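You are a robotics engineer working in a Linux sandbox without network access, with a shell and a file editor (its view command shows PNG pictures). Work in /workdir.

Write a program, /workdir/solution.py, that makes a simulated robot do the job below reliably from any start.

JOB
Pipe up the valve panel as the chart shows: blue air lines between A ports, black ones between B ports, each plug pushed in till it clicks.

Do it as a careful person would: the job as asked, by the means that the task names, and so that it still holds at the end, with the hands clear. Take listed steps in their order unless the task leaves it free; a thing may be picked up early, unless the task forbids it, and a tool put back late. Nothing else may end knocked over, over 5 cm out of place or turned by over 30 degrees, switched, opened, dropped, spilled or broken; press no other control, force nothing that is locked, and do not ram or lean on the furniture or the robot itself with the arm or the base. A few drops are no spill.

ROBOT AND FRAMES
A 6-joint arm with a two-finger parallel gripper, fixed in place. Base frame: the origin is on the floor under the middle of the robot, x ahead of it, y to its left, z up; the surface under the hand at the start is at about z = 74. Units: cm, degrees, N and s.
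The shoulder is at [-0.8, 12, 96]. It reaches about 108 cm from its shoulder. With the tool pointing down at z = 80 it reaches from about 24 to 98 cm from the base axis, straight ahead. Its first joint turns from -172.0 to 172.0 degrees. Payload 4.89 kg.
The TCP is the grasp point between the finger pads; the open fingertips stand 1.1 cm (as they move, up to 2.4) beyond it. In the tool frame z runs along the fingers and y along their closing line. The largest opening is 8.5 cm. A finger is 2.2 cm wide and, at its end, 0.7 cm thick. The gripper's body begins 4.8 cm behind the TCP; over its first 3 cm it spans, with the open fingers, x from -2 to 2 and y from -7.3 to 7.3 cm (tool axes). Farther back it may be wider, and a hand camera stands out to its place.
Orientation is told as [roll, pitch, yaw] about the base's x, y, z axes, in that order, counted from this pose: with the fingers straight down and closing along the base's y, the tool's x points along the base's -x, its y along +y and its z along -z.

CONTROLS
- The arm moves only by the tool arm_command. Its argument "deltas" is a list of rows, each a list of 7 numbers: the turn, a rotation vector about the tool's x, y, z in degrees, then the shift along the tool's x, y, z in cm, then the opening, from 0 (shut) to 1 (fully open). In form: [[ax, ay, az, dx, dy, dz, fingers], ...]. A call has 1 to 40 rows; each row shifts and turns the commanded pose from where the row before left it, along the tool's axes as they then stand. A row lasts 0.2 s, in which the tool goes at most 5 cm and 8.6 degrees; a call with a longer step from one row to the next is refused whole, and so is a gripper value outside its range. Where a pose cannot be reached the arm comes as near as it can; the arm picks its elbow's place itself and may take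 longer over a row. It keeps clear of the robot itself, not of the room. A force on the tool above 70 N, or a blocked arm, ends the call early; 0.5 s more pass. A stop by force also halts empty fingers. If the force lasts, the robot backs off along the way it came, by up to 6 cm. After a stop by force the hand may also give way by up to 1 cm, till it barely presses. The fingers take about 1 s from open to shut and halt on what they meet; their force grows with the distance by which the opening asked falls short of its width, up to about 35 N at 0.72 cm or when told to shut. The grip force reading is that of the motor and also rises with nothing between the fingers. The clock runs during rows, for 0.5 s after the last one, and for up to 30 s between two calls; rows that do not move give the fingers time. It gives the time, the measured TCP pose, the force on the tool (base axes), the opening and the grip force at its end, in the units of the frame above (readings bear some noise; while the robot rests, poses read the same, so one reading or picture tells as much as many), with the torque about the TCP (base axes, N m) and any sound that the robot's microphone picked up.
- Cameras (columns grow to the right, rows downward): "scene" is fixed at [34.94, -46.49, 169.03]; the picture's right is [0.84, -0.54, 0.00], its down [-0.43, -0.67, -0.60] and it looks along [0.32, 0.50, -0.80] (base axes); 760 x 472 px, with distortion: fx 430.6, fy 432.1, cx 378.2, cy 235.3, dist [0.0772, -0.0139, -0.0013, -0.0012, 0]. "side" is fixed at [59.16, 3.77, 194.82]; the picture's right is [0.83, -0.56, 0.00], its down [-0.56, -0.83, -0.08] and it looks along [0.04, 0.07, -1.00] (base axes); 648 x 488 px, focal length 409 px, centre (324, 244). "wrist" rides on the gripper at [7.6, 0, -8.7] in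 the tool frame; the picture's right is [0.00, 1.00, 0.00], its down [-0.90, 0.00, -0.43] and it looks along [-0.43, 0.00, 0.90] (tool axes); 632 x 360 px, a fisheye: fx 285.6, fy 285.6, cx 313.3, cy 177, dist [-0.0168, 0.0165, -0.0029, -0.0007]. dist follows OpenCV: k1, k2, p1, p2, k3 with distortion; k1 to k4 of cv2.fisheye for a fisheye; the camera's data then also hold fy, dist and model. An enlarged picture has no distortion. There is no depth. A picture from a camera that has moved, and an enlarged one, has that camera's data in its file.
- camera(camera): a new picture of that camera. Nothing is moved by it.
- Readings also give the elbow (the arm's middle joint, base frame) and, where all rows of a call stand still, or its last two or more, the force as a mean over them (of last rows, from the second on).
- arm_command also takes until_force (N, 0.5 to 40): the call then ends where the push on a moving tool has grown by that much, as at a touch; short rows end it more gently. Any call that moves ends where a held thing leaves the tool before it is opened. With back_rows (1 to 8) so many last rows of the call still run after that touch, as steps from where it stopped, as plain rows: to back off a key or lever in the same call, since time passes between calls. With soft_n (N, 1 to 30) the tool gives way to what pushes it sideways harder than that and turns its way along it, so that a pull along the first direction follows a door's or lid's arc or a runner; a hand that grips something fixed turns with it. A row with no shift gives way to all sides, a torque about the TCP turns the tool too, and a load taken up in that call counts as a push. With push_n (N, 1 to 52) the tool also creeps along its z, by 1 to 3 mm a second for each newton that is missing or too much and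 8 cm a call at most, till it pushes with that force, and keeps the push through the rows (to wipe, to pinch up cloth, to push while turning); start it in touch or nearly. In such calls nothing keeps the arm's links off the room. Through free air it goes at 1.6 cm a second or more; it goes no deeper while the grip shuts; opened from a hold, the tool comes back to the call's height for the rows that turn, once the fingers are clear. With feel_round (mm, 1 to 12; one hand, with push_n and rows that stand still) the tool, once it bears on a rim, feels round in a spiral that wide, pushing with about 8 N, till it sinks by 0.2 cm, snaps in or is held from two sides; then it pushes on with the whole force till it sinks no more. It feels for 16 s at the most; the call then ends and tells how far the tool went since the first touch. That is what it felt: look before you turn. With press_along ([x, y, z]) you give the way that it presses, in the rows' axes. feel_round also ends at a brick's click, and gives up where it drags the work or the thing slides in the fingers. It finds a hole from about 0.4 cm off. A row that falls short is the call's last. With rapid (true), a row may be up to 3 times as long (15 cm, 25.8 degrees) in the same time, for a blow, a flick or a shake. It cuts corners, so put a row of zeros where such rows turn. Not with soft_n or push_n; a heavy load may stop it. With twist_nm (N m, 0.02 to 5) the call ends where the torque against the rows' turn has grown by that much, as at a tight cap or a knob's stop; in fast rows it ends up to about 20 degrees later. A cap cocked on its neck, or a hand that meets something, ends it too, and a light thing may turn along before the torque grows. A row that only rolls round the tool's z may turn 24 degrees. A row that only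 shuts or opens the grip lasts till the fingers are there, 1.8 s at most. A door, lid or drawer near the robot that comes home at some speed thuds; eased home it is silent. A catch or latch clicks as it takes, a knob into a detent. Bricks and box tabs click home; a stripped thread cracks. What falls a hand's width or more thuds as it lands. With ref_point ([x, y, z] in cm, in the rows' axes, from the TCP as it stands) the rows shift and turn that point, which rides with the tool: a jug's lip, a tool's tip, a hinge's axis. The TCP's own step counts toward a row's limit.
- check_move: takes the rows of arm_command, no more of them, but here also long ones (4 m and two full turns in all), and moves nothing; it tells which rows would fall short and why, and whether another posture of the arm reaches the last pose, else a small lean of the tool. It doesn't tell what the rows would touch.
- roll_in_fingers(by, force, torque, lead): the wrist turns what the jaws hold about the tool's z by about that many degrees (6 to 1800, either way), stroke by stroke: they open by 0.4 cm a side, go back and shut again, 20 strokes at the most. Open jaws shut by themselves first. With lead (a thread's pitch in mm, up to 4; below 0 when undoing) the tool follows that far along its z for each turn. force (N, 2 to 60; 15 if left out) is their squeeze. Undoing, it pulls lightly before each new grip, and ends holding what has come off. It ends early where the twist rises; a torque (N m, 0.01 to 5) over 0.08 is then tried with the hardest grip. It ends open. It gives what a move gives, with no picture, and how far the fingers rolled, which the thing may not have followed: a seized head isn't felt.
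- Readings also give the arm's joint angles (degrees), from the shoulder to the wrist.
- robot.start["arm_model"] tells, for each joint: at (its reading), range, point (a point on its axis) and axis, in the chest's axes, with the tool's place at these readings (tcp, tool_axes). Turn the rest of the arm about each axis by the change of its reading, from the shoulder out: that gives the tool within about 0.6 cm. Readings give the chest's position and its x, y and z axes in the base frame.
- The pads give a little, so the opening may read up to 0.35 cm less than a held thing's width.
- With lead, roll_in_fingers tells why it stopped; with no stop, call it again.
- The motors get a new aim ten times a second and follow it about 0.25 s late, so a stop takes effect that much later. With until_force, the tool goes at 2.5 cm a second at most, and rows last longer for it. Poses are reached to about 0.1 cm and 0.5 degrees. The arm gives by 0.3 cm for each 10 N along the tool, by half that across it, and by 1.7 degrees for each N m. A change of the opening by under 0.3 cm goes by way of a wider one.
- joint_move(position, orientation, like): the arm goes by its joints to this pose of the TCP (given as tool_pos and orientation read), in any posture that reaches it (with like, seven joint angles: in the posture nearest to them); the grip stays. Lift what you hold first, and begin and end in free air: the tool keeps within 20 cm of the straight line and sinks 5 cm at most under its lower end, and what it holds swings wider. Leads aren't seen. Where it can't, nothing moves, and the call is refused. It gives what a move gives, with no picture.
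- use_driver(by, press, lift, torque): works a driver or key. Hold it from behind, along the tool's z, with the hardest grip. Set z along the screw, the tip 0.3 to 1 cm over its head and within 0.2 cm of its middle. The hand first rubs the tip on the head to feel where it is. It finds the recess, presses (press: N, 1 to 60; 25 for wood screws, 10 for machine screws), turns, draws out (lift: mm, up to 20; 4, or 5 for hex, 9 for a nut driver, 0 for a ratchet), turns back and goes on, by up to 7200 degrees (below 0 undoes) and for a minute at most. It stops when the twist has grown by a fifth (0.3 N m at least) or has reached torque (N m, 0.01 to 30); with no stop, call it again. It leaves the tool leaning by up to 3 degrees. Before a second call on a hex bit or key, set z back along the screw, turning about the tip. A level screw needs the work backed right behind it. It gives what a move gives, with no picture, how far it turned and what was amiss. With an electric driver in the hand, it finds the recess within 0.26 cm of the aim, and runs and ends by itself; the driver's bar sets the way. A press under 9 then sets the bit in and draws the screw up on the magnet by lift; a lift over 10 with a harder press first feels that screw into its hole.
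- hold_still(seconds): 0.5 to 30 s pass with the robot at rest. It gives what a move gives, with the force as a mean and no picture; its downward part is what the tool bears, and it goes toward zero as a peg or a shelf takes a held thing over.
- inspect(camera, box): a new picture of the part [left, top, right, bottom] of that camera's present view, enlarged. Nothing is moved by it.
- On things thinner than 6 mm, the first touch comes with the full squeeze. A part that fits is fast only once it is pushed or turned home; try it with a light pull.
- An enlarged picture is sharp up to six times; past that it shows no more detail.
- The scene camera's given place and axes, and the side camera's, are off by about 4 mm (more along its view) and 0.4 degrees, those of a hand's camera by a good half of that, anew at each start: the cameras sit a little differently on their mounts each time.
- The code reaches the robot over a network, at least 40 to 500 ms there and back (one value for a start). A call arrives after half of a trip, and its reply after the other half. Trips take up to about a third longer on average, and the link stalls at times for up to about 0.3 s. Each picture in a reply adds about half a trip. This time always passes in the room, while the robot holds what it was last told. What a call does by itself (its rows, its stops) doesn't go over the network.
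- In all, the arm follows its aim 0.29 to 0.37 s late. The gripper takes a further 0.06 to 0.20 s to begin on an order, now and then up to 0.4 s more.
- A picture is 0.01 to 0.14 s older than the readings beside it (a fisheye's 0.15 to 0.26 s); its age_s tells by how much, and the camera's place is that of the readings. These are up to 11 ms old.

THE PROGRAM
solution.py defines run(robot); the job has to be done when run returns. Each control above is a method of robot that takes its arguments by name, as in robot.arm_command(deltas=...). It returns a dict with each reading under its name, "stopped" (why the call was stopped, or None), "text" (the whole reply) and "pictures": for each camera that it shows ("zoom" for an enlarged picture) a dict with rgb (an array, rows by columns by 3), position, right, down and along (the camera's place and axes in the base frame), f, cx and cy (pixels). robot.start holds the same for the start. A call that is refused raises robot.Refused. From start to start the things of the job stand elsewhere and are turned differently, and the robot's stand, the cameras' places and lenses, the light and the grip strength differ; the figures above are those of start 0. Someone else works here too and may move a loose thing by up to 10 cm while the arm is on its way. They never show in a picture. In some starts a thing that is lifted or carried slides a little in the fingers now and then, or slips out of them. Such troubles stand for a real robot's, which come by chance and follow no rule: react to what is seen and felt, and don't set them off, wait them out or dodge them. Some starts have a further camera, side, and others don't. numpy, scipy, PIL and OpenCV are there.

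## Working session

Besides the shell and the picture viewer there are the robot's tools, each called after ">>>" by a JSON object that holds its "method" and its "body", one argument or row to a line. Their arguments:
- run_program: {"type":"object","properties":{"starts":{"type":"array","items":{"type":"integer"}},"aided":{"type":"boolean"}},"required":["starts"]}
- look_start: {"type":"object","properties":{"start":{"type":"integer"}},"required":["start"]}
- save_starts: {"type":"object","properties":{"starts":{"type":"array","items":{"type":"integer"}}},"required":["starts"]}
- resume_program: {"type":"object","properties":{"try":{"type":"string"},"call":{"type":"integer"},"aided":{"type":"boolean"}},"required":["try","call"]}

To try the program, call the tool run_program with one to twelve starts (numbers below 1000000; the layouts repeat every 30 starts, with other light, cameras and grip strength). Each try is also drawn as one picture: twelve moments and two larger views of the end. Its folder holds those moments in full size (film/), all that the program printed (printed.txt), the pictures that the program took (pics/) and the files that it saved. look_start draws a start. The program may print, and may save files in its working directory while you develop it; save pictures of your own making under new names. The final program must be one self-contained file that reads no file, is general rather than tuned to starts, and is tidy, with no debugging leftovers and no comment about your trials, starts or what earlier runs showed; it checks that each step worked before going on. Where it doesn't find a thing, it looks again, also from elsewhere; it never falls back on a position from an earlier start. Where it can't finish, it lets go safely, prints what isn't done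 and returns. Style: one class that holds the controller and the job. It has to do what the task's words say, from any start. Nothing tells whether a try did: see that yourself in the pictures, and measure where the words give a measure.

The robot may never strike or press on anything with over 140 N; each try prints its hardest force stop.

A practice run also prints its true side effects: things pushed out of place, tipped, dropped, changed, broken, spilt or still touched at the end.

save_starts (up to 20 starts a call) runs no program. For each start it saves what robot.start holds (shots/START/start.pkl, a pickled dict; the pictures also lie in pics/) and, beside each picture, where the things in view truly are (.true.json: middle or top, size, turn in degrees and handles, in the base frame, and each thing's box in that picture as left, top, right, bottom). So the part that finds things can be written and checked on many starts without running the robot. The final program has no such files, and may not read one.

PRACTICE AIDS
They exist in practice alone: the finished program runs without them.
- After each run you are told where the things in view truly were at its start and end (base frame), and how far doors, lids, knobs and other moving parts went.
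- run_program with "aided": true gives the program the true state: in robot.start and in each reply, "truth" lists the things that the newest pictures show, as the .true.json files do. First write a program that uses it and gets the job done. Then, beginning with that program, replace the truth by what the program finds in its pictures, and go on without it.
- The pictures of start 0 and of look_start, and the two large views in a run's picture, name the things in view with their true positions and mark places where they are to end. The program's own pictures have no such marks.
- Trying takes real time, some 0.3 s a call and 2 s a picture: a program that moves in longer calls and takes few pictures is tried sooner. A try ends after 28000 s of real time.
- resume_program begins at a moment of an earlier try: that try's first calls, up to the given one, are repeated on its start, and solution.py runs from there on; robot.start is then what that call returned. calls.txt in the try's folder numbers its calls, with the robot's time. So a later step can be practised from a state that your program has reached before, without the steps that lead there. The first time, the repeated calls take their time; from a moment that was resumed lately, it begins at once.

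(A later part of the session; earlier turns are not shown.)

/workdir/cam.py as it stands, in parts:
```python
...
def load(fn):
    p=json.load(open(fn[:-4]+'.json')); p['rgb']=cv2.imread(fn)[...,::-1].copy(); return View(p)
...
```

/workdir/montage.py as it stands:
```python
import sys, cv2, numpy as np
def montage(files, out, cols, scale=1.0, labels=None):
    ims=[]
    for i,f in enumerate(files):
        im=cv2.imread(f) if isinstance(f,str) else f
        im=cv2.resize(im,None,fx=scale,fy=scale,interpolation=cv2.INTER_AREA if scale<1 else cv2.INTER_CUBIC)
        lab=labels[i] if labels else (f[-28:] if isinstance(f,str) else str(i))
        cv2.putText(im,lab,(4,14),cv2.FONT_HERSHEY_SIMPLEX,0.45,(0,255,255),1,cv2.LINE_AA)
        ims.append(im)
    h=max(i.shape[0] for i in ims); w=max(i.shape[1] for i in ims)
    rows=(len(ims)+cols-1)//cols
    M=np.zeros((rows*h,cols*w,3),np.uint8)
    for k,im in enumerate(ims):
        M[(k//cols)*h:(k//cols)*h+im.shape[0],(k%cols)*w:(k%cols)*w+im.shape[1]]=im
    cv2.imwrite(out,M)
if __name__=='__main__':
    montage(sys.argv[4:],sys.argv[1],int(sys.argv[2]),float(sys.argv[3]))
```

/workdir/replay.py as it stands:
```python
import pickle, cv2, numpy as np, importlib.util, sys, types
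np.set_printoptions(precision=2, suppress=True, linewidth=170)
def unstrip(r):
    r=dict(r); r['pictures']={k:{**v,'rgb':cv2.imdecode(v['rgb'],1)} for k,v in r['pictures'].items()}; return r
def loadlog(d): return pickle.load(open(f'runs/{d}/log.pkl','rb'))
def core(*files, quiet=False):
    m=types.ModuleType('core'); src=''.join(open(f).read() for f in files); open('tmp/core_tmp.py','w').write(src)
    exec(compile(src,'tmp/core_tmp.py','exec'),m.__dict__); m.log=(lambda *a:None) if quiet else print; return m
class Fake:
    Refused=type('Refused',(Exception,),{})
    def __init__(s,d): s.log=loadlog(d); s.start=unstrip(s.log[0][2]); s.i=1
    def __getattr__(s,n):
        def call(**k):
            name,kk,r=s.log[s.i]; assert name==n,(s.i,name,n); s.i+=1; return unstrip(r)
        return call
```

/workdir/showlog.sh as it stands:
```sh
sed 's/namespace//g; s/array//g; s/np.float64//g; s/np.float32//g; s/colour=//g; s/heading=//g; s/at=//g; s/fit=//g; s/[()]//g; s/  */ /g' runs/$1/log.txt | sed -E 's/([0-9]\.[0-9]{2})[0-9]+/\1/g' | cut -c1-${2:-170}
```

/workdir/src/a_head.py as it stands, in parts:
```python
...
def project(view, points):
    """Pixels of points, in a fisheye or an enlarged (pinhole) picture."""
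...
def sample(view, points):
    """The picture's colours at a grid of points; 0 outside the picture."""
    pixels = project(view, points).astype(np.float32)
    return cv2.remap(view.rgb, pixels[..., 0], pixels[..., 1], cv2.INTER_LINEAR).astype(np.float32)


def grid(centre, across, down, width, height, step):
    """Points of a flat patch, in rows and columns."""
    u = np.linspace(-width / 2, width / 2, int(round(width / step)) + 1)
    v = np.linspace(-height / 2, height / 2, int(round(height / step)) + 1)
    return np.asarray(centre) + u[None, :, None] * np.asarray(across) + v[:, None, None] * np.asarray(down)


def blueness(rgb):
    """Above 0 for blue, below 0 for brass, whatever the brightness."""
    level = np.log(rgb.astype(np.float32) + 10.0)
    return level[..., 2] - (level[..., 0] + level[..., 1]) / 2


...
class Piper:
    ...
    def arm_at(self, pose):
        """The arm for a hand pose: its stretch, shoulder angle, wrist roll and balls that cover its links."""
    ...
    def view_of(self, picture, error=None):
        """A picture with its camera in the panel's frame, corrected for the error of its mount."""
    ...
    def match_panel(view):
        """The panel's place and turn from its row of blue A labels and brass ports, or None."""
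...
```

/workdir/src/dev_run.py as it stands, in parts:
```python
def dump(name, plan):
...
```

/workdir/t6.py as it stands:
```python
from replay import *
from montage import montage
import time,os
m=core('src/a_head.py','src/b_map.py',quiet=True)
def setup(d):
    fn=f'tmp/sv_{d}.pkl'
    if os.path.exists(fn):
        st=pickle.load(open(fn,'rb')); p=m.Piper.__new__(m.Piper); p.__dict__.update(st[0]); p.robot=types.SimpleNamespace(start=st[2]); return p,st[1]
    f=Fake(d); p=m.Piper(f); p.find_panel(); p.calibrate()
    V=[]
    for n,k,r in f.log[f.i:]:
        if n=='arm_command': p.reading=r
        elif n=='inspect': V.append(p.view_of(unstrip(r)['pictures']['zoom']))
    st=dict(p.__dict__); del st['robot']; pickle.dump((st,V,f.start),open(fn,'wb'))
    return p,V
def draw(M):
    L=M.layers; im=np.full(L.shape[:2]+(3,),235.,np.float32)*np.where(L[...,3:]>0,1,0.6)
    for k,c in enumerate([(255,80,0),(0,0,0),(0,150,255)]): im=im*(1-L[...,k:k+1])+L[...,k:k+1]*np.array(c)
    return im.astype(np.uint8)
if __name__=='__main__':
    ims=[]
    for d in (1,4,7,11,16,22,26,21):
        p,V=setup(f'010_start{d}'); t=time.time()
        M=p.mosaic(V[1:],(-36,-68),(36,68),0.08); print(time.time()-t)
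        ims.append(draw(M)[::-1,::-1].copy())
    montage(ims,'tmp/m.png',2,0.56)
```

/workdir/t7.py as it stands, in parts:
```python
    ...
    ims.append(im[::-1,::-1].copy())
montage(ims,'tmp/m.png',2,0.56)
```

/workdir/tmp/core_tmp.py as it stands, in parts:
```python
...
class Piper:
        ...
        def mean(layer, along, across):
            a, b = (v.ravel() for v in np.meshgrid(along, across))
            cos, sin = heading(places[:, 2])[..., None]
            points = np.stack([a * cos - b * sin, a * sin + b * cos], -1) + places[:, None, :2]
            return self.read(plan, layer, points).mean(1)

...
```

```bash
cd /workdir && python3 - <<'EOF'
from replay import *
import re
m=core('src/a_head.py',quiet=True)
for s in (11,6,4):
    am,ch,out=pickle.load(open(f'runs/012_start{s}/probe.pkl','rb'))
    p=m.Piper.__new__(m.Piper); p.robot=types.SimpleNamespace(start={'arm_model':am,'chest position':ch}); p.origin=np.zeros(3); p.turn=0
    print(s,am['point'][0],ch)
    for z,b,poses,r in out:
        t=r['text']; g=re.search(r'row (\d+): ([^;]*)',t)
        if g:
            q=np.array(poses[int(g.group(1))-1]); a=p.arm_at(q)
            print('  ',z,b,'r',round(np.linalg.norm(q[:2]-am['point'][0][:2]),1),g.group(2)[-12:],'j1',round(a.roll+q[3]),'sh',round(a.shoulder),'st',round(a.stretch),'elbow',a.balls[-1])
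EOF
```

```text
11 [6.0, 0.0, 0.0] [-0.01, -0.0, 95.99]
   122 60 r 36.0 robot's body j1 38 sh -20 st 55 elbow [ -5.3   -8.92 135.98]
   122 75 r 37.5 robot's body j1 54 sh -18 st 56 elbow [ -1.56 -10.47 136.48]
   122 90 r 37.5 robot's body j1 69 sh -18 st 56 elbow [  1.41 -12.07 136.48]
   122 105 r 40.5 robot's body j1 86 sh -14 st 58 elbow [  5.27  -9.9  137.31]
   122 120 r 45.0 robot's body j1 103 sh -7 st 60 elbow [  7.18  -5.25 138.15]
   104 -60 r 15.0 robot's body j1 -122 sh -67 st 32 elbow [ 26.92  32.99 112.72]
   104 -45 r 15.0 robot's body j1 -107 sh -67 st 32 elbow [ 17.66  37.28 112.73]
   104 -30 r 15.0 robot's body j1 -92 sh -67 st 32 elbow [  7.61  39.03 112.73]
   104 -15 r 15.0 robot's body j1 -77 sh -67 st 32 elbow [ -2.55  38.12 112.73]
   104 0 r 15.0 robot's body j1 -62 sh -67 st 32 elbow [-12.12  34.61 112.73]
   104 15 r 15.0 robot's body j1 -47 sh -67 st 32 elbow [-20.45  28.75 112.73]
   104 30 r 15.0 robot's body j1 -32 sh -67 st 32 elbow [-26.99  20.94 112.73]
   104 45 r 15.0 robot's body j1 -17 sh -67 st 32 elbow [-31.28  11.7  112.73]
   104 60 r 36.0 robot's body j1 38 sh -21 st 40 elbow [ -5.79  -9.3  135.75]
   104 75 r 37.5 robot's body j1 54 sh -18 st 41 elbow [ -1.77 -10.77 136.36]
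   104 90 r 37.5 robot's body j1 69 sh -18 st 41 elbow [  1.28 -12.41 136.36]
   104 105 r 40.5 robot's body j1 86 sh -13 st 43 elbow [  5.27  -9.85 137.33]
   104 120 r 45.0 robot's body j1 103 sh -7 st 46 elbow [  7.08  -4.8  138.2 ]
   80 -60 r 25.5 robot's body j1 -91 sh -12 st 14 elbow [  6.21   8.81 137.57]
   80 -45 r 25.5 robot's body j1 -76 sh -12 st 14 elbow [  3.92   8.56 137.57]
   80 -30 r 25.5 robot's body j1 -61 sh -12 st 14 elbow [  1.78   7.73 137.57]
   80 -15 r 25.5 robot's body j1 -46 sh -12 st 14 elbow [ -0.08   6.38 137.57]
   80 0 r 25.5 robot's body j1 -31 sh -12 st 14 elbow [ -1.52   4.59 137.57]
   80 15 r 25.5 robot's body j1 -16 sh -12 st 14 elbow [ -2.45   2.49 137.57]
   80 30 r 25.5 robot's body j1 -1 sh -12 st 14 elbow [ -2.81   0.22 137.57]
   80 45 r 25.5 robot's body j1 14 sh -12 st 14 elbow [ -2.57  -2.06 137.57]
   80 60 r 25.5 robot's body j1 29 sh -12 st 14 elbow [ -1.75  -4.21 137.57]
   80 75 r 25.5 robot's body j1 44 sh -12 st 14 elbow [ -0.4   -6.07 137.57]
   80 90 r 25.5 robot's body j1 59 sh -12 st 14 elbow [  1.39  -7.52 137.56]
   80 105 r 25.5 robot's body j1 74 sh -12 st 14 elbow [  3.49  -8.46 137.56]
   80 120 r 25.5 robot's body j1 89 sh -12 st 14 elbow [  5.76  -8.83 137.56]
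6 [6.0, 0.0, 0.0] [0.01, 0.0, 96.0]
   122 60 r 34.5 robot's body j1 37 sh -22 st 55 elbow [ -6.6   -9.62 135.43]
   122 75 r 37.5 robot's body j1 54 sh -18 st 56 elbow [ -1.54 -10.48 136.49]
   122 90 r 37.5 robot's body j1 69 sh -18 st 56 elbow [  1.43 -12.08 136.49]
   122 105 r 40.5 robot's body j1 86 sh -14 st 58 elbow [  5.29  -9.9  137.32]
   122 120 r 45.0 robot's body j1 103 sh -7 st 60 elbow [  7.2   -5.24 138.16]
   104 -60 r 15.0 robot's body j1 -123 sh -67 st 32 elbow [ 27.02  32.95 112.7 ]
   104 -45 r 15.0 robot's body j1 -108 sh -67 st 32 elbow [ 17.79  37.27 112.7 ]
   104 -30 r 15.0 robot's body j1 -93 sh -67 st 32 elbow [  7.74  39.05 112.69]
   104 -15 r 15.0 robot's body j1 -78 sh -67 st 32 elbow [ -2.42  38.16 112.69]
   104 0 r 15.0 robot's body j1 -63 sh -67 st 32 elbow [-12.02  34.68 112.69]
   104 15 r 15.0 robot's body j1 -48 sh -67 st 32 elbow [-20.39  28.83 112.69]
   104 30 r 15.0 robot's body j1 -33 sh -67 st 32 elbow [-26.95  21.   112.69]
   104 45 r 15.0 robot's body j1 -17 sh -67 st 32 elbow [-31.27  11.74 112.7 ]
   104 60 r 36.0 robot's body j1 38 sh -21 st 40 elbow [ -5.77  -9.31 135.76]
   104 75 r 37.5 robot's body j1 54 sh -18 st 41 elbow [ -1.75 -10.78 136.37]
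   104 90 r 37.5 robot's body j1 69 sh -18 st 41 elbow [  1.3  -12.41 136.37]
   104 105 r 40.5 robot's body j1 86 sh -13 st 43 elbow [  5.3   -9.84 137.34]
   104 120 r 45.0 robot's body j1 103 sh -7 st 46 elbow [  7.1   -4.78 138.22]
   80 -60 r 25.5 robot's body j1 -91 sh -12 st 14 elbow [  6.23   8.8  137.58]
   80 -45 r 25.5 robot's body j1 -76 sh -12 st 14 elbow [  3.95   8.56 137.58]
   80 -30 r 25.5 robot's body j1 -61 sh -12 st 14 elbow [  1.8    7.74 137.58]
   80 -15 r 25.5 robot's body j1 -46 sh -12 st 14 elbow [ -0.06   6.39 137.58]
   80 0 r 25.5 robot's body j1 -31 sh -12 st 14 elbow [ -1.51   4.6  137.58]
   80 15 r 25.5 robot's body j1 -16 sh -12 st 14 elbow [ -2.44   2.5  137.58]
   80 30 r 25.5 robot's body j1 -1 sh -12 st 14 elbow [ -2.8    0.22 137.58]
   80 45 r 25.5 robot's body j1 14 sh -12 st 14 elbow [ -2.55  -2.07 137.58]
   80 60 r 25.5 robot's body j1 29 sh -12 st 14 elbow [ -1.72  -4.21 137.58]
   80 75 r 25.5 robot's body j1 44 sh -12 st 14 elbow [ -0.37  -6.07 137.58]
   80 90 r 25.5 robot's body j1 59 sh -12 st 14 elbow [  1.43  -7.51 137.58]
   80 105 r 25.5 robot's body j1 74 sh -12 st 14 elbow [  3.53  -8.43 137.58]
   80 120 r 25.5 robot's body j1 89 sh -12 st 14 elbow [  5.79  -8.78 137.58]
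4 [6.0, 0.0, 0.0] [0.0, -0.0, 95.99]
   122 60 r 34.5 robot's body j1 37 sh -22 st 55 elbow [ -6.61  -9.61 135.42]
   122 75 r 37.5 robot's body j1 54 sh -18 st 56 elbow [ -1.55 -10.48 136.48]
   122 90 r 37.5 robot's body j1 69 sh -18 st 56 elbow [  1.42 -12.07 136.48]
   122 105 r 40.5 robot's body j1 86 sh -14 st 58 elbow [  5.28  -9.9  137.31]
   122 120 r 45.0 robot's body j1 103 sh -7 st 60 elbow [  7.19  -5.24 138.15]
   104 -60 r 15.0 robot's body j1 -122 sh -67 st 32 elbow [ 26.97  32.97 112.71]
   104 -45 r 15.0 robot's body j1 -107 sh -67 st 32 elbow [ 17.72  37.27 112.71]
   104 -30 r 15.0 robot's body j1 -92 sh -67 st 32 elbow [  7.68  39.04 112.71]
   104 -15 r 15.0 robot's body j1 -77 sh -67 st 32 elbow [ -2.49  38.14 112.71]
   104 0 r 15.0 robot's body j1 -62 sh -67 st 32 elbow [-12.07  34.64 112.71]
   104 15 r 15.0 robot's body j1 -47 sh -67 st 32 elbow [-20.42  28.79 112.71]
   104 30 r 15.0 robot's body j1 -32 sh -67 st 32 elbow [-26.97  20.97 112.71]
   104 45 r 15.0 robot's body j1 -17 sh -67 st 32 elbow [-31.27  11.72 112.71]
   104 60 r 36.0 robot's body j1 38 sh -21 st 40 elbow [ -5.78  -9.31 135.75]
   104 75 r 37.5 robot's body j1 54 sh -18 st 41 elbow [ -1.76 -10.77 136.36]
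   104 90 r 37.5 robot's body j1 69 sh -18 st 41 elbow [  1.29 -12.42 136.36]
   104 105 r 40.5 robot's body j1 86 sh -13 st 43 elbow [  5.28  -9.84 137.33]
   104 120 r 43.5 robot's body j1 102 sh -9 st 45 elbow [  7.38  -6.39 137.98]
   80 -60 r 25.5 robot's body j1 -91 sh -12 st 14 elbow [  6.22   8.82 137.56]
   80 -45 r 25.5 robot's body j1 -76 sh -12 st 14 elbow [  3.93   8.58 137.56]
   80 -30 r 25.5 robot's body j1 -61 sh -12 st 14 elbow [  1.78   7.75 137.56]
   80 -15 r 25.5 robot's body j1 -46 sh -12 st 14 elbow [ -0.08   6.39 137.56]
   80 0 r 25.5 robot's body j1 -31 sh -12 st 14 elbow [ -1.53   4.6  137.56]
   80 15 r 25.5 robot's body j1 -16 sh -12 st 14 elbow [ -2.46   2.5  137.56]
   80 30 r 25.5 robot's body j1 -1 sh -12 st 14 elbow [ -2.82   0.22 137.56]
   80 45 r 25.5 robot's body j1 14 sh -12 st 14 elbow [ -2.58  -2.07 137.56]
   80 60 r 25.5 robot's body j1 29 sh -12 st 14 elbow [ -1.75  -4.22 137.56]
   80 75 r 25.5 robot's body j1 44 sh -12 st 14 elbow [ -0.39  -6.08 137.56]
   80 90 r 25.5 robot's body j1 59 sh -12 st 14 elbow [  1.4   -7.53 137.56]
   80 105 r 25.5 robot's body j1 74 sh -12 st 14 elbow [  3.5   -8.46 137.56]
   80 120 r 25.5 robot's body j1 89 sh -12 st 14 elbow [  5.78  -8.82 137.56]
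```

```bash
cd /workdir && head -c 1500 t5.py; echo ------; head -c 900 t4.py; echo -----; python3 - <<'EOF'
import json
for s in (1,26):
  for c in ('scene','wrist','side'):
    try: d=json.load(open(f'shots/{s}/pics/000_{c}.true.json'))
    except Exception as e: continue
    print(s,c,[t['name'] for t in d['things'] if 'air' not in t['name']], len(d['things']))
EOF
```

```text
from replay import *
from scipy.optimize import least_squares
from scipy.spatial.transform import Rotation
np.set_printoptions(precision=3)
m=core('src/a_head.py',quiet=True)
for d in (1,4,7,11,16,22,26,21):
    p=m.Piper(Fake(f'010_start{d}')); p.find_panel()
    V=[]; look=p.look
    def L(b=None): v=look(b); V.append(v); return v
    p.look=L; p.calibrate()
    S=[]
    for v in V:
        v=p.view_of(v.picture); px=[p.find_port(v,i,0.3) for i in range(12)]; k=[i for i in range(12) if px[i] is not None]
        S.append((v.picture,m.PORTS[k],np.array([px[i] for i in k])))
    for mode in (0,1):
        def mis(x):
            T=Rotation.from_euler('z',x[3],degrees=True).as_matrix(); o=[]
            for pic,P,px in S:
                v=p.view_of(pic,x[4:10]); v.f=v.f*(1+x[10]/100*mode); P=P@T.T+x[:3]
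                o.append(((m.project(v,P)-px)/v.f*np.linalg.norm(P-v.eye,axis=1,keepdims=True)).ravel())
            return np.concatenate(o+[x[10:]*1e-4])
        f=least_squares(mis,np.r_[np.zeros(4),p.camera_error,0]); x=f.x
        R=p.frame(); O=p.origin+R@x[:3]
        print(d,mode,R.T@O,x[4:],'rms %.4f'%f.fun.std())
------
from cam import *
from scipy.spatial.transform import Rotation as Rot
import glob
np.set_printoptions(precision=2,suppress=True)
def cal(v):
    dR=Rot.from_rotvec(np.radians([-0.05,-0.168,0.229])).as_matrix()
    v.c=v.c+v.M.T@np.array([-0.09,0.092,0.129]); v.M=dR@v.M; return v
fs=sorted(glob.glob('runs/008_start0/pics/*zoom.png')); V=[load(f) for f in fs]; V=[cal(v) for v in V[:7]]+V[7:]
O=np.array([67.55,9.965,0])
def loc(p):
    c=int(p[0]//700); r=int(p[1]//582); return V[r*3+c],np.array([p[0]-700*c,p[1]-582*r])/0.921
def T(n,*ps):
    l=[loc(p) for p in ps]; print(n,tri([a for a,b in l],[b for a,b in l])-O)
def Z(n,p,z):
    v,px=loc(p); print(n,v.onz(px,z)-O)
T('chart',(96,211),(806,276));T('chart',(489,210),(1170,232));T('chart',(126,468),(850,494));T('chart',(458,468),(1165,506))
T('plate',(1690,233),(144,1049));T('plate',(1690,442),(349,1049)); Z('plate',(1690,233),74.5);Z('pla-----
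1 scene [] 16
1 wrist [] 16
1 side [] 16
26 scene [] 16
26 wrist [] 16
26 side [] 16
```

```bash
cd /workdir && cat > t8.py <<'EOF'
from replay import *
import json
m=core('src/a_head.py',quiet=True)
F={}
for s in range(30):
    st=pickle.load(open(f'shots/{s}/start.pkl','rb'))
    p=m.Piper(types.SimpleNamespace(start=st)); best=(0,None,None)
    for c,pic in st['pictures'].items():
        pic=dict(pic)
        if pic.get('model')!='fisheye':
            if pic.get('dist') is not None:
                K=np.array([[pic['f'],0,pic['cx']],[0,pic.get('fy',pic['f']),pic['cy']],[0,0,1]]); pic['rgb']=cv2.undistort(np.ascontiguousarray(pic['rgb']),K,np.array(pic['dist']))
        sc,f=p.match_panel(p.view_of(pic))
        if sc>best[0]: best=(sc,f,c)
    print(s,round(best[0],1),best[1],best[2]); F[s]=best
pickle.dump(F,open('tmp/frames.pkl','wb'))
EOF
python3 t8.py | sed 's/array//g; s/np.float64//g' | cut -c1-70
```

```text
0 10.0 (([67.42,  9.85]), (-0.527482193351659)) wrist
1 3.5 (([53.81, 27.01]), (107.1873393174122)) side
2 11.8 (([67.42, -5.23]), (-0.1703268373489977)) wrist
3 11.5 (([67.44,  4.92]), (0.1589876844462942)) wrist
4 0 None None
5 0 None None
6 9.8 (([43.75, 35.94]), (44.825914389105314)) scene
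7 0 None None
8 0 None None
9 9.2 (([62.55,  9.67]), (0.05291623823673302)) wrist
10 11.6 (([51.17, 29.84]), (44.96479253127755)) wrist
11 12.0 (([44.08, 37.  ]), (45.37084530739775)) wrist
12 12.0 (([62.67,  4.94]), (-0.2947584547769507)) wrist
13 10.0 (([62.73,  4.8 ]), (-0.13854374957249646)) wrist
14 10.0 (([57.7 , -5.19]), (-0.23423862838991028)) scene
15 11.6 (([57.03,  5.11]), (0.3685975432165893)) wrist
16 12.0 (([44.3 , 44.14]), (45.002660895962215)) wrist
17 10.6 (([57.42, -5.09]), (-0.49016101996620726)) wrist
18 10.7 (([57.52, 14.67]), (-0.2790591239003662)) wrist
19 11.0 (([57.19, -4.78]), (-0.37094944758984866)) scene
20 0 None None
21 9.3 (([ 47.27, -40.84]), (-45.21226582727029)) scene
22 8.8 (([57.01,  0.56]), (-0.04041945688956658)) wrist
23 8.5 (([57.25, -0.08]), (-0.2809807920271426)) wrist
24 10.3 (([62.81, 15.03]), (-0.4065672782107849)) wrist
25 11.9 (([62.41,  9.78]), (0.1537030191449921)) wrist
26 12.0 (([57.15, 15.2 ]), (0.3125644877704324)) wrist
27 0 None None
28 3.9 (([79.  ,  7.98]), (37.26727417456706)) side
29 11.5 (([67.44,  0.03]), (0.0021361896389433337)) wrist
```

```bash
cd /workdir && cat > t9.py <<'EOF'
from replay import *
import json,t6
from montage import montage
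F=pickle.load(open('tmp/frames.pkl','rb'))
for d in (1,4,7):
    p,V=t6.setup(f'010_start{d}'); F[d]=(12,(p.origin[:2],p.turn),'')
ims=[];labs=[]
for s in range(30):
    if F[s][0]<8: continue
    o,t=F[s][1]; t=np.radians(round(t/45)*45); R=np.array([[np.cos(t),-np.sin(t)],[np.sin(t),np.cos(t)]])
    T=json.load(open(f'shots/{s}/pics/000_scene.true.json'))['things']
    im=np.full((70*4,124*4,3),235,np.uint8); px=lambda q:(int((62-q[1])*4),int((36-q[0])*4))
    cv2.rectangle(im,px((0,24.9)),px((12.6,-24.9)),(150,150,150),-1); cv2.rectangle(im,px((17.5,21.3)),px((33,-21.3)),(180,180,180),-1)
    for k in T:
        c=(255,80,0) if 'blue' in k['name'] else (0,0,0)
        if 'corners' in k:
            P=(np.array(k['corners'])[:,:2]-o)@R
            cv2.polylines(im,[np.array([px(q) for q in P])],True,c,1)
            if k['top_z']>76: cv2.putText(im,str(k['top_z']),px(P.mean(0)),0,0.4,(0,0,255))
        else:
            q=(np.array(k['centre'][:2])-o)@R; cv2.circle(im,px(q),4,c,-1)
            if k['centre'][2]>74.9: cv2.putText(im,str(k['centre'][2]),px(q),0,0.4,(0,120,0))
    ims.append(im); labs.append(f'{s} {round(np.degrees(t))} {o@R}')
montage(ims,'tmp/m.png',4,1,labs)
EOF
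python3 t9.py
```

```text
(no output)
```

View /workdir/tmp/m.png

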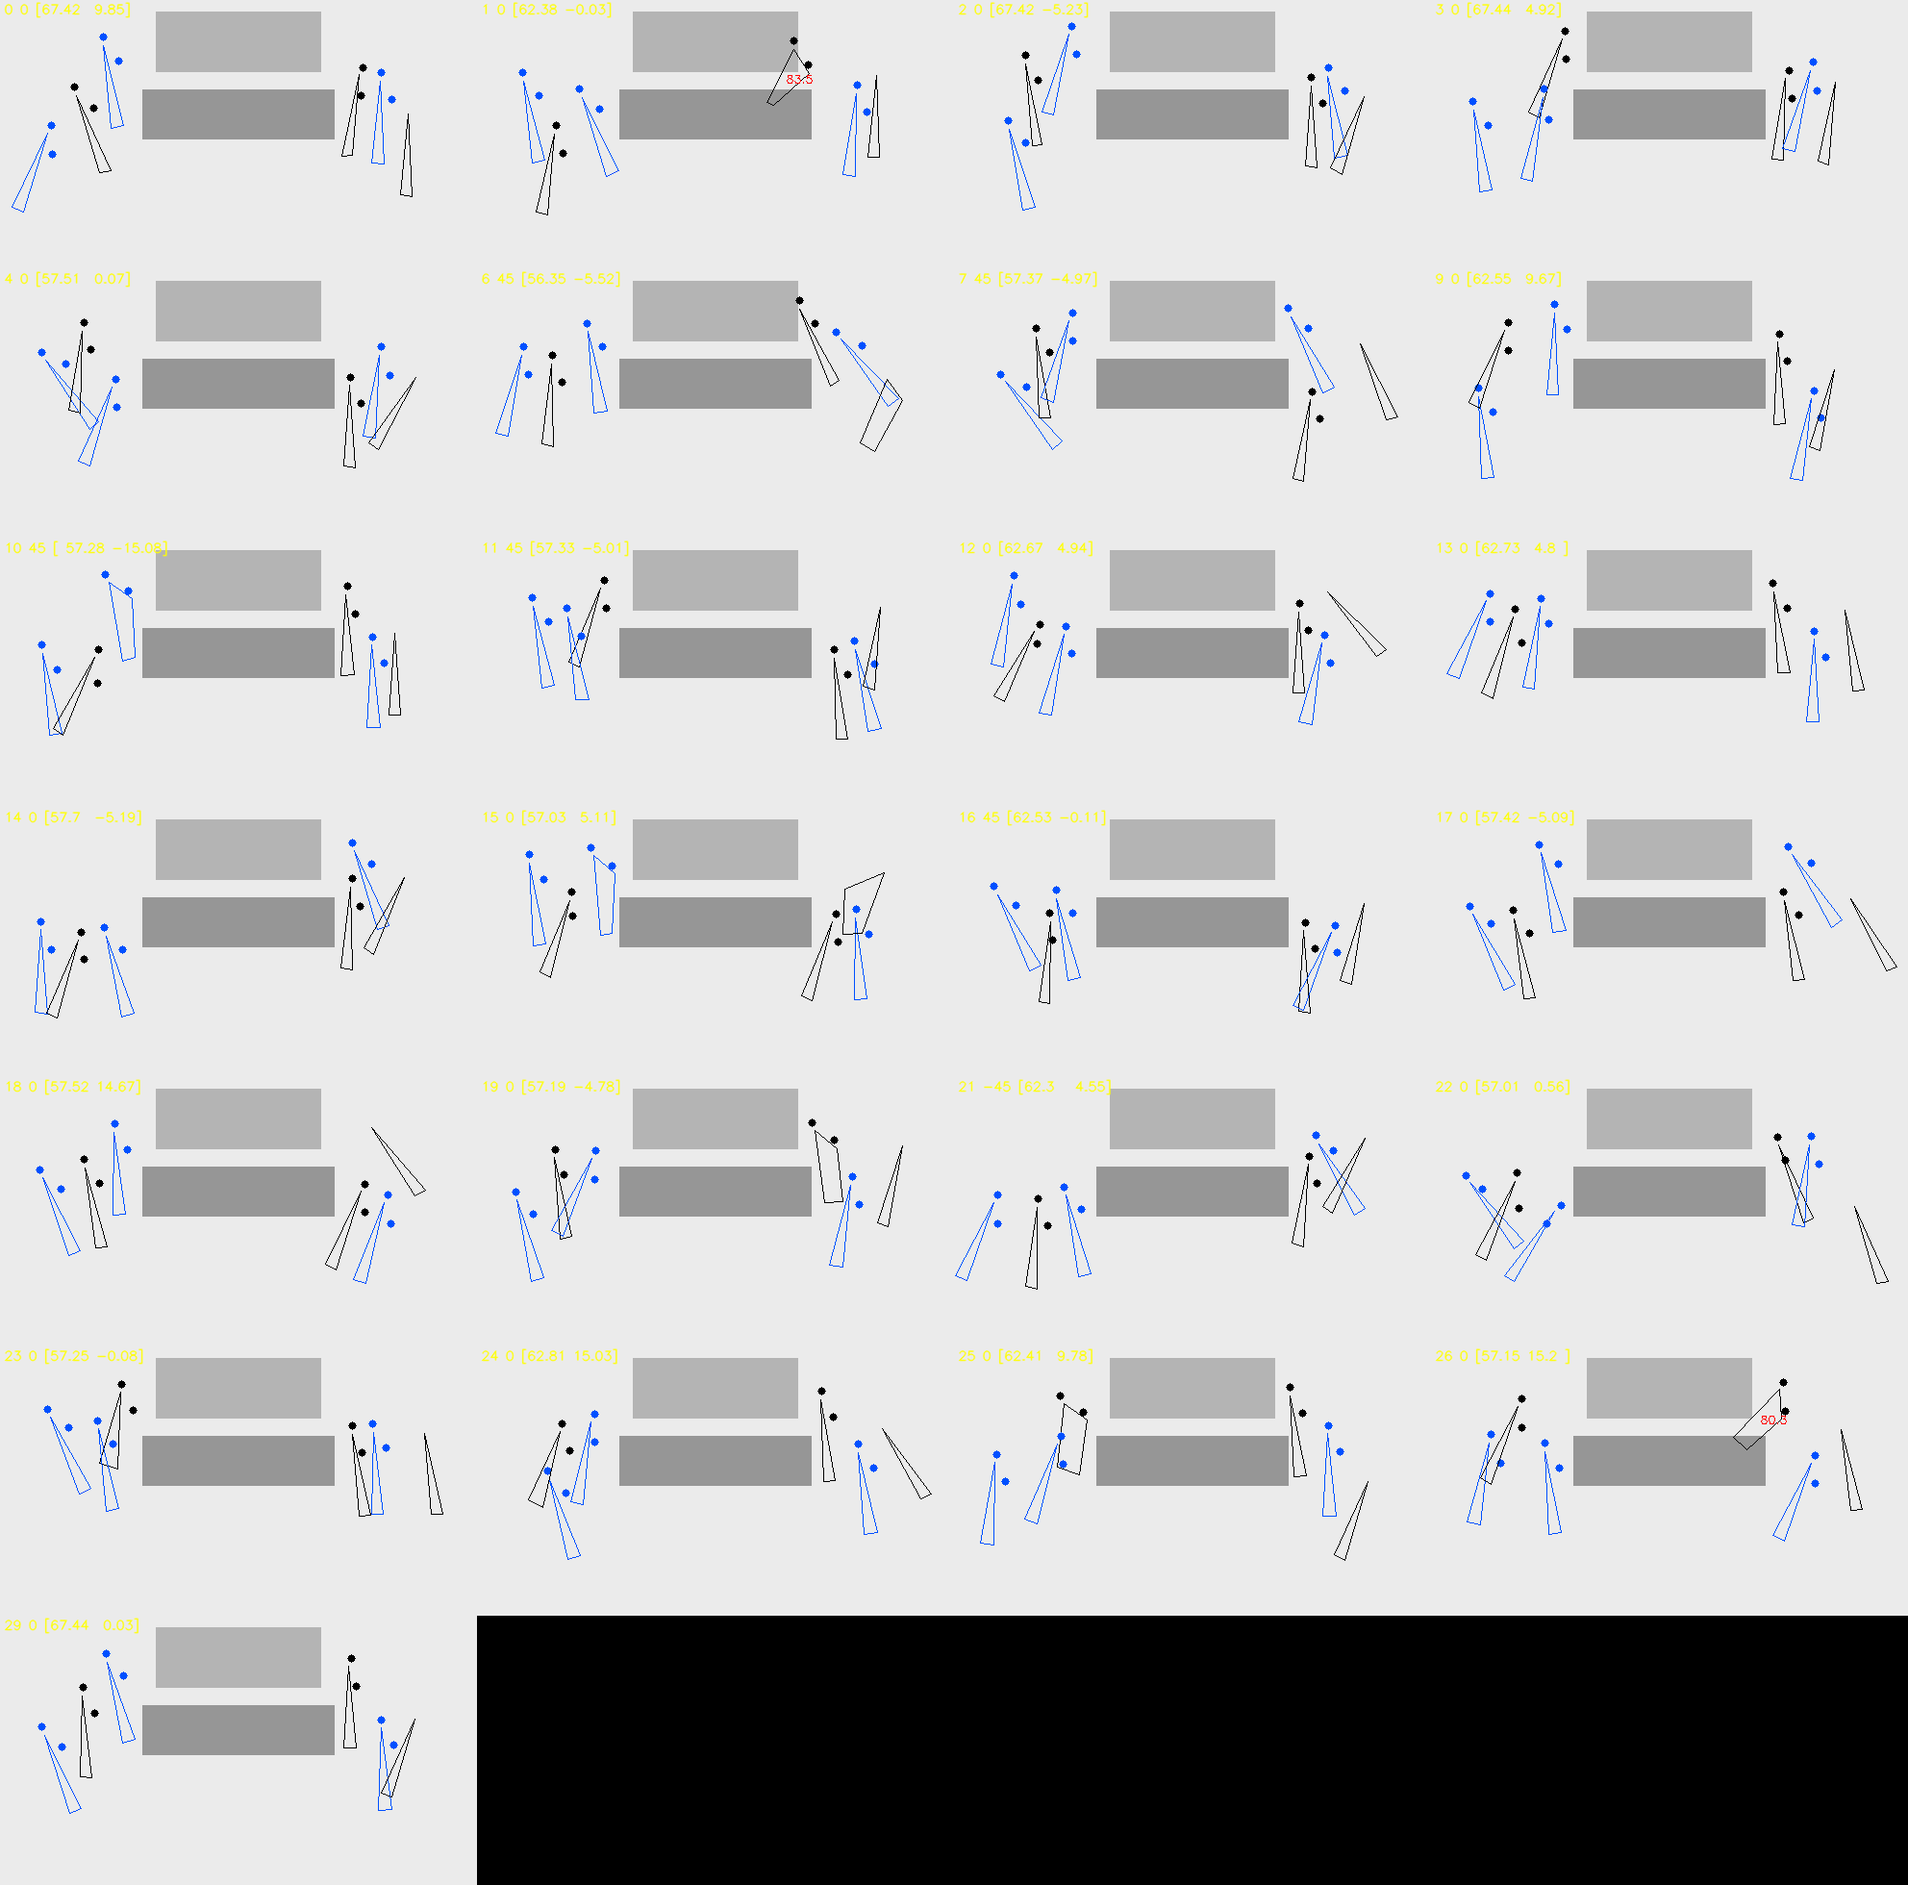

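```bash
cd /workdir && python3 - <<'EOF'
from replay import *
from montage import montage
import t6
ims=[]
for d in (1,26):
    p,V=t6.setup(f'010_start{d}')
    ims+=[V[0].rgb[::-1,::-1,::-1].copy(),V[-1].rgb[::-1,::-1,::-1].copy()]
    st=pickle.load(open(f'shots/{d}/start.pkl','rb'))
    pic=st['pictures']['scene']; v=p.view_of(pic); c=t6.m.project(v,np.array([15,-22,78.])).astype(int)
    ims.append(cv2.resize(pic['rgb'][max(c[1]-70,0):c[1]+70,max(c[0]-70,0):c[0]+70,::-1],(632,632),interpolation=cv2.INTER_CUBIC))
montage(ims,'tmp/m.png',3,1)
EOF
```

```text
(no output)
```

View /workdir/tmp/m.png

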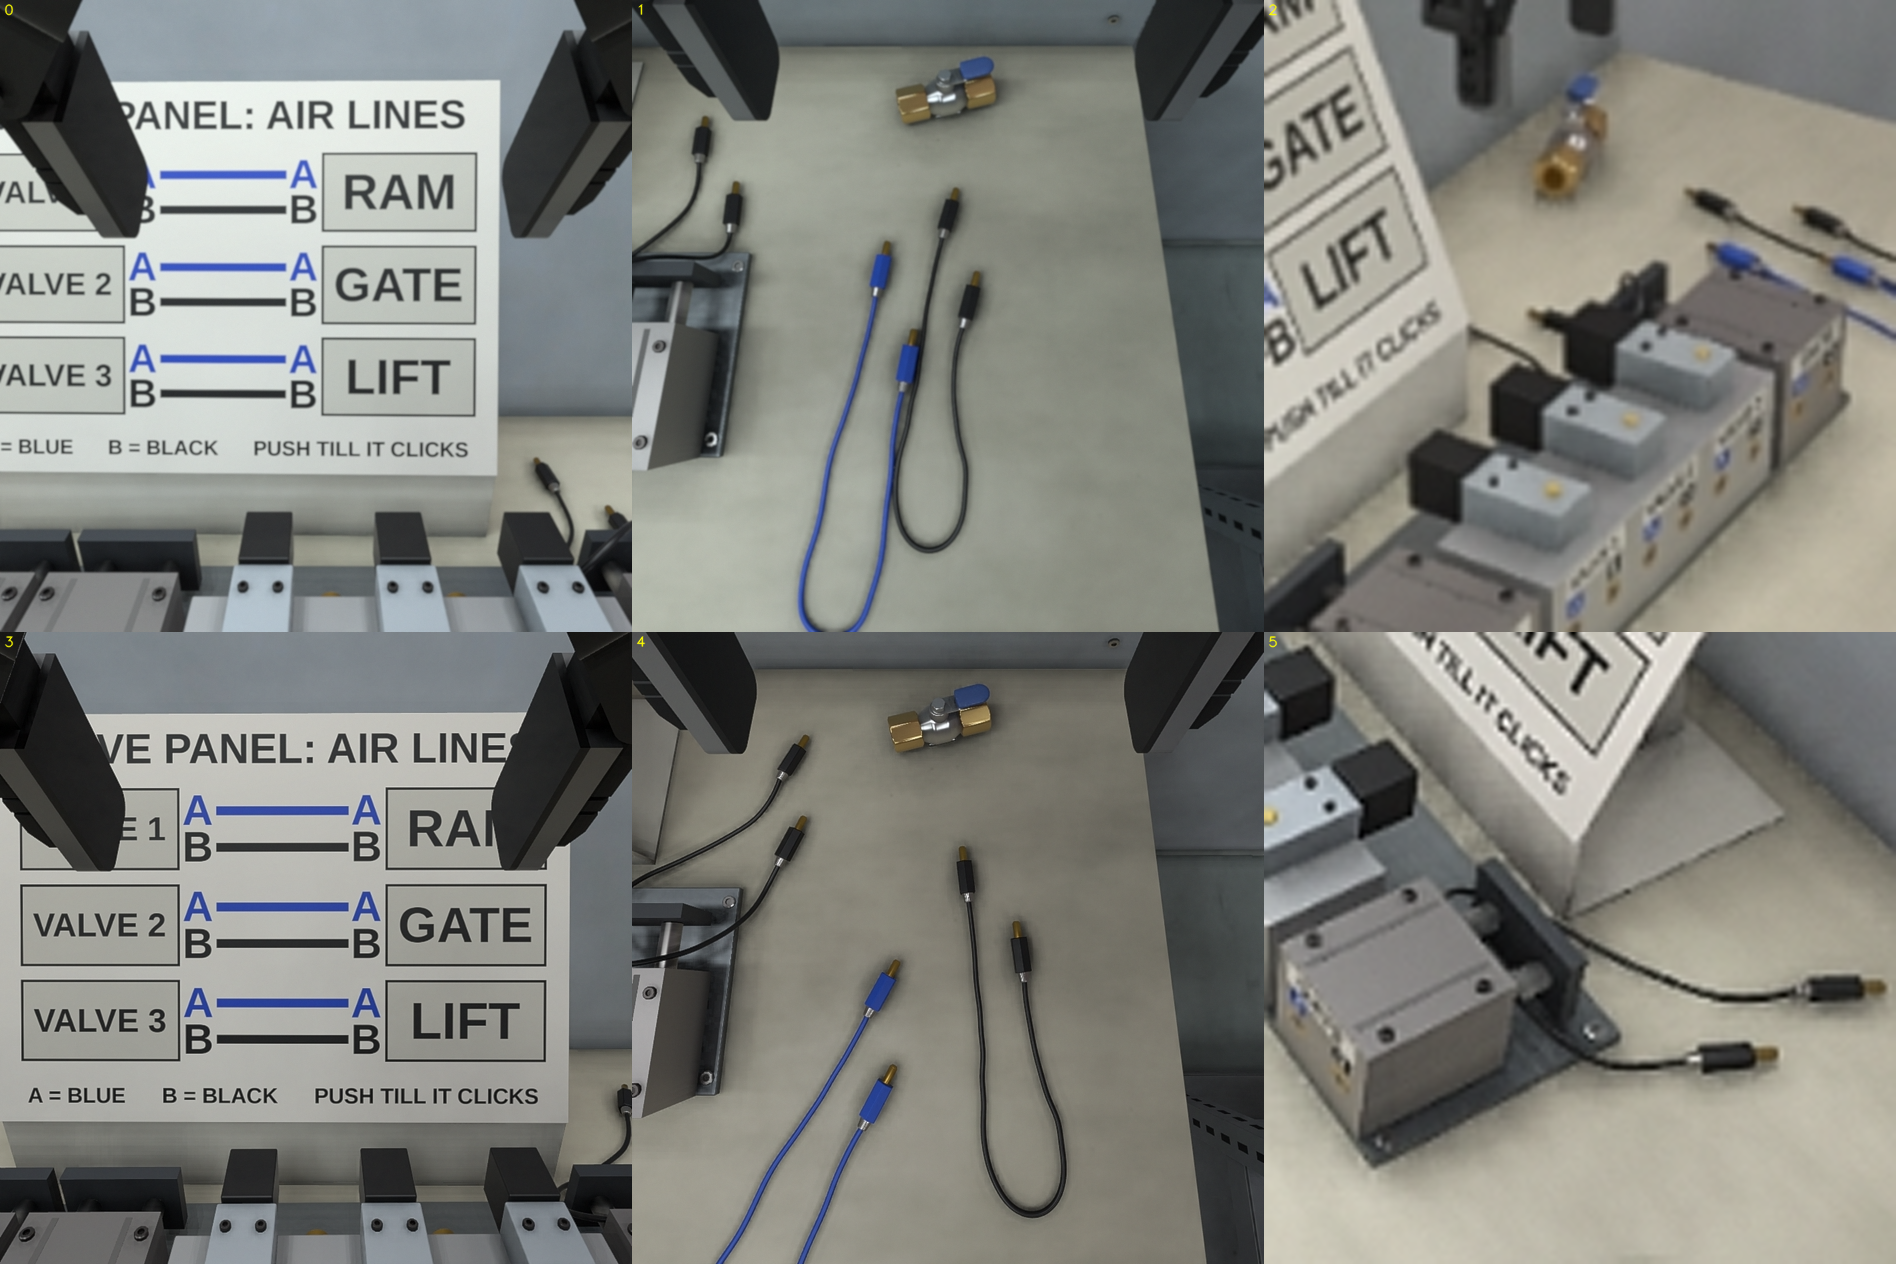

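```bash
cd /workdir && cat > t10.py <<'EOF'
from replay import *
from montage import montage
import t6
m=t6.m
foot=np.array([17.7,0,80.6]); up=np.array([11.1,0,27.8]); up/=np.linalg.norm(up)
ims=[]
for d in (1,4,7,11,16,22,26,21):
    p,V=t6.setup(f'010_start{d}')
    for v in (V[0],):
        pts=m.grid(foot+up*13,(0,-1,0),-up,70,44,0.1); im=m.sample(v,pts)
        b=(m.blueness(cv2.GaussianBlur(im,(0,0),1))>0.5).astype(np.uint8)
        n,lab,st,ce=cv2.connectedComponentsWithStats(b)
        print(d,[(round(35-s[0]/10,1),round(35-(s[0]+s[2])/10,1),round(35-c[1]/10,2)) for s,c in zip(st[1:],ce[1:]) if s[2]>50])
        ims.append(im.astype(np.uint8)[...,::-1].copy())
montage(ims,'tmp/m.png',3,0.9)
EOF
python3 t10.py | sed 's/np.float64//g'
```

```text
1 [((12.3), (3.0), (22.95)), ((12.3), (3.0), (16.05)), ((12.4), (3.1), (9.12))]
4 [((12.6), (3.0), (22.76)), ((12.5), (2.9), (15.66)), ((12.5), (2.9), (8.53))]
7 [((10.5), (1.1), (22.9)), ((10.6), (1.1), (15.89)), ((10.7), (1.2), (8.86))]
11 [((4.7), (-4.9), (22.8)), ((4.7), (-4.8), (15.8)), ((4.7), (-4.9), (8.72))]
16 [((5.3), (-4.0), (22.86)), ((5.3), (-4.1), (15.89)), ((5.2), (-4.2), (8.9))]
22 [((10.9), (1.3), (22.81)), ((10.8), (1.2), (15.76)), ((10.7), (1.0), (8.69))]
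26 [((7.1), (-2.6), (22.7)), ((7.1), (-2.6), (15.57)), ((7.1), (-2.6), (8.4))]
21 [((6.7), (-3.0), (22.7)), ((6.7), (-3.0), (15.6)), ((6.7), (-3.0), (8.44))]
```

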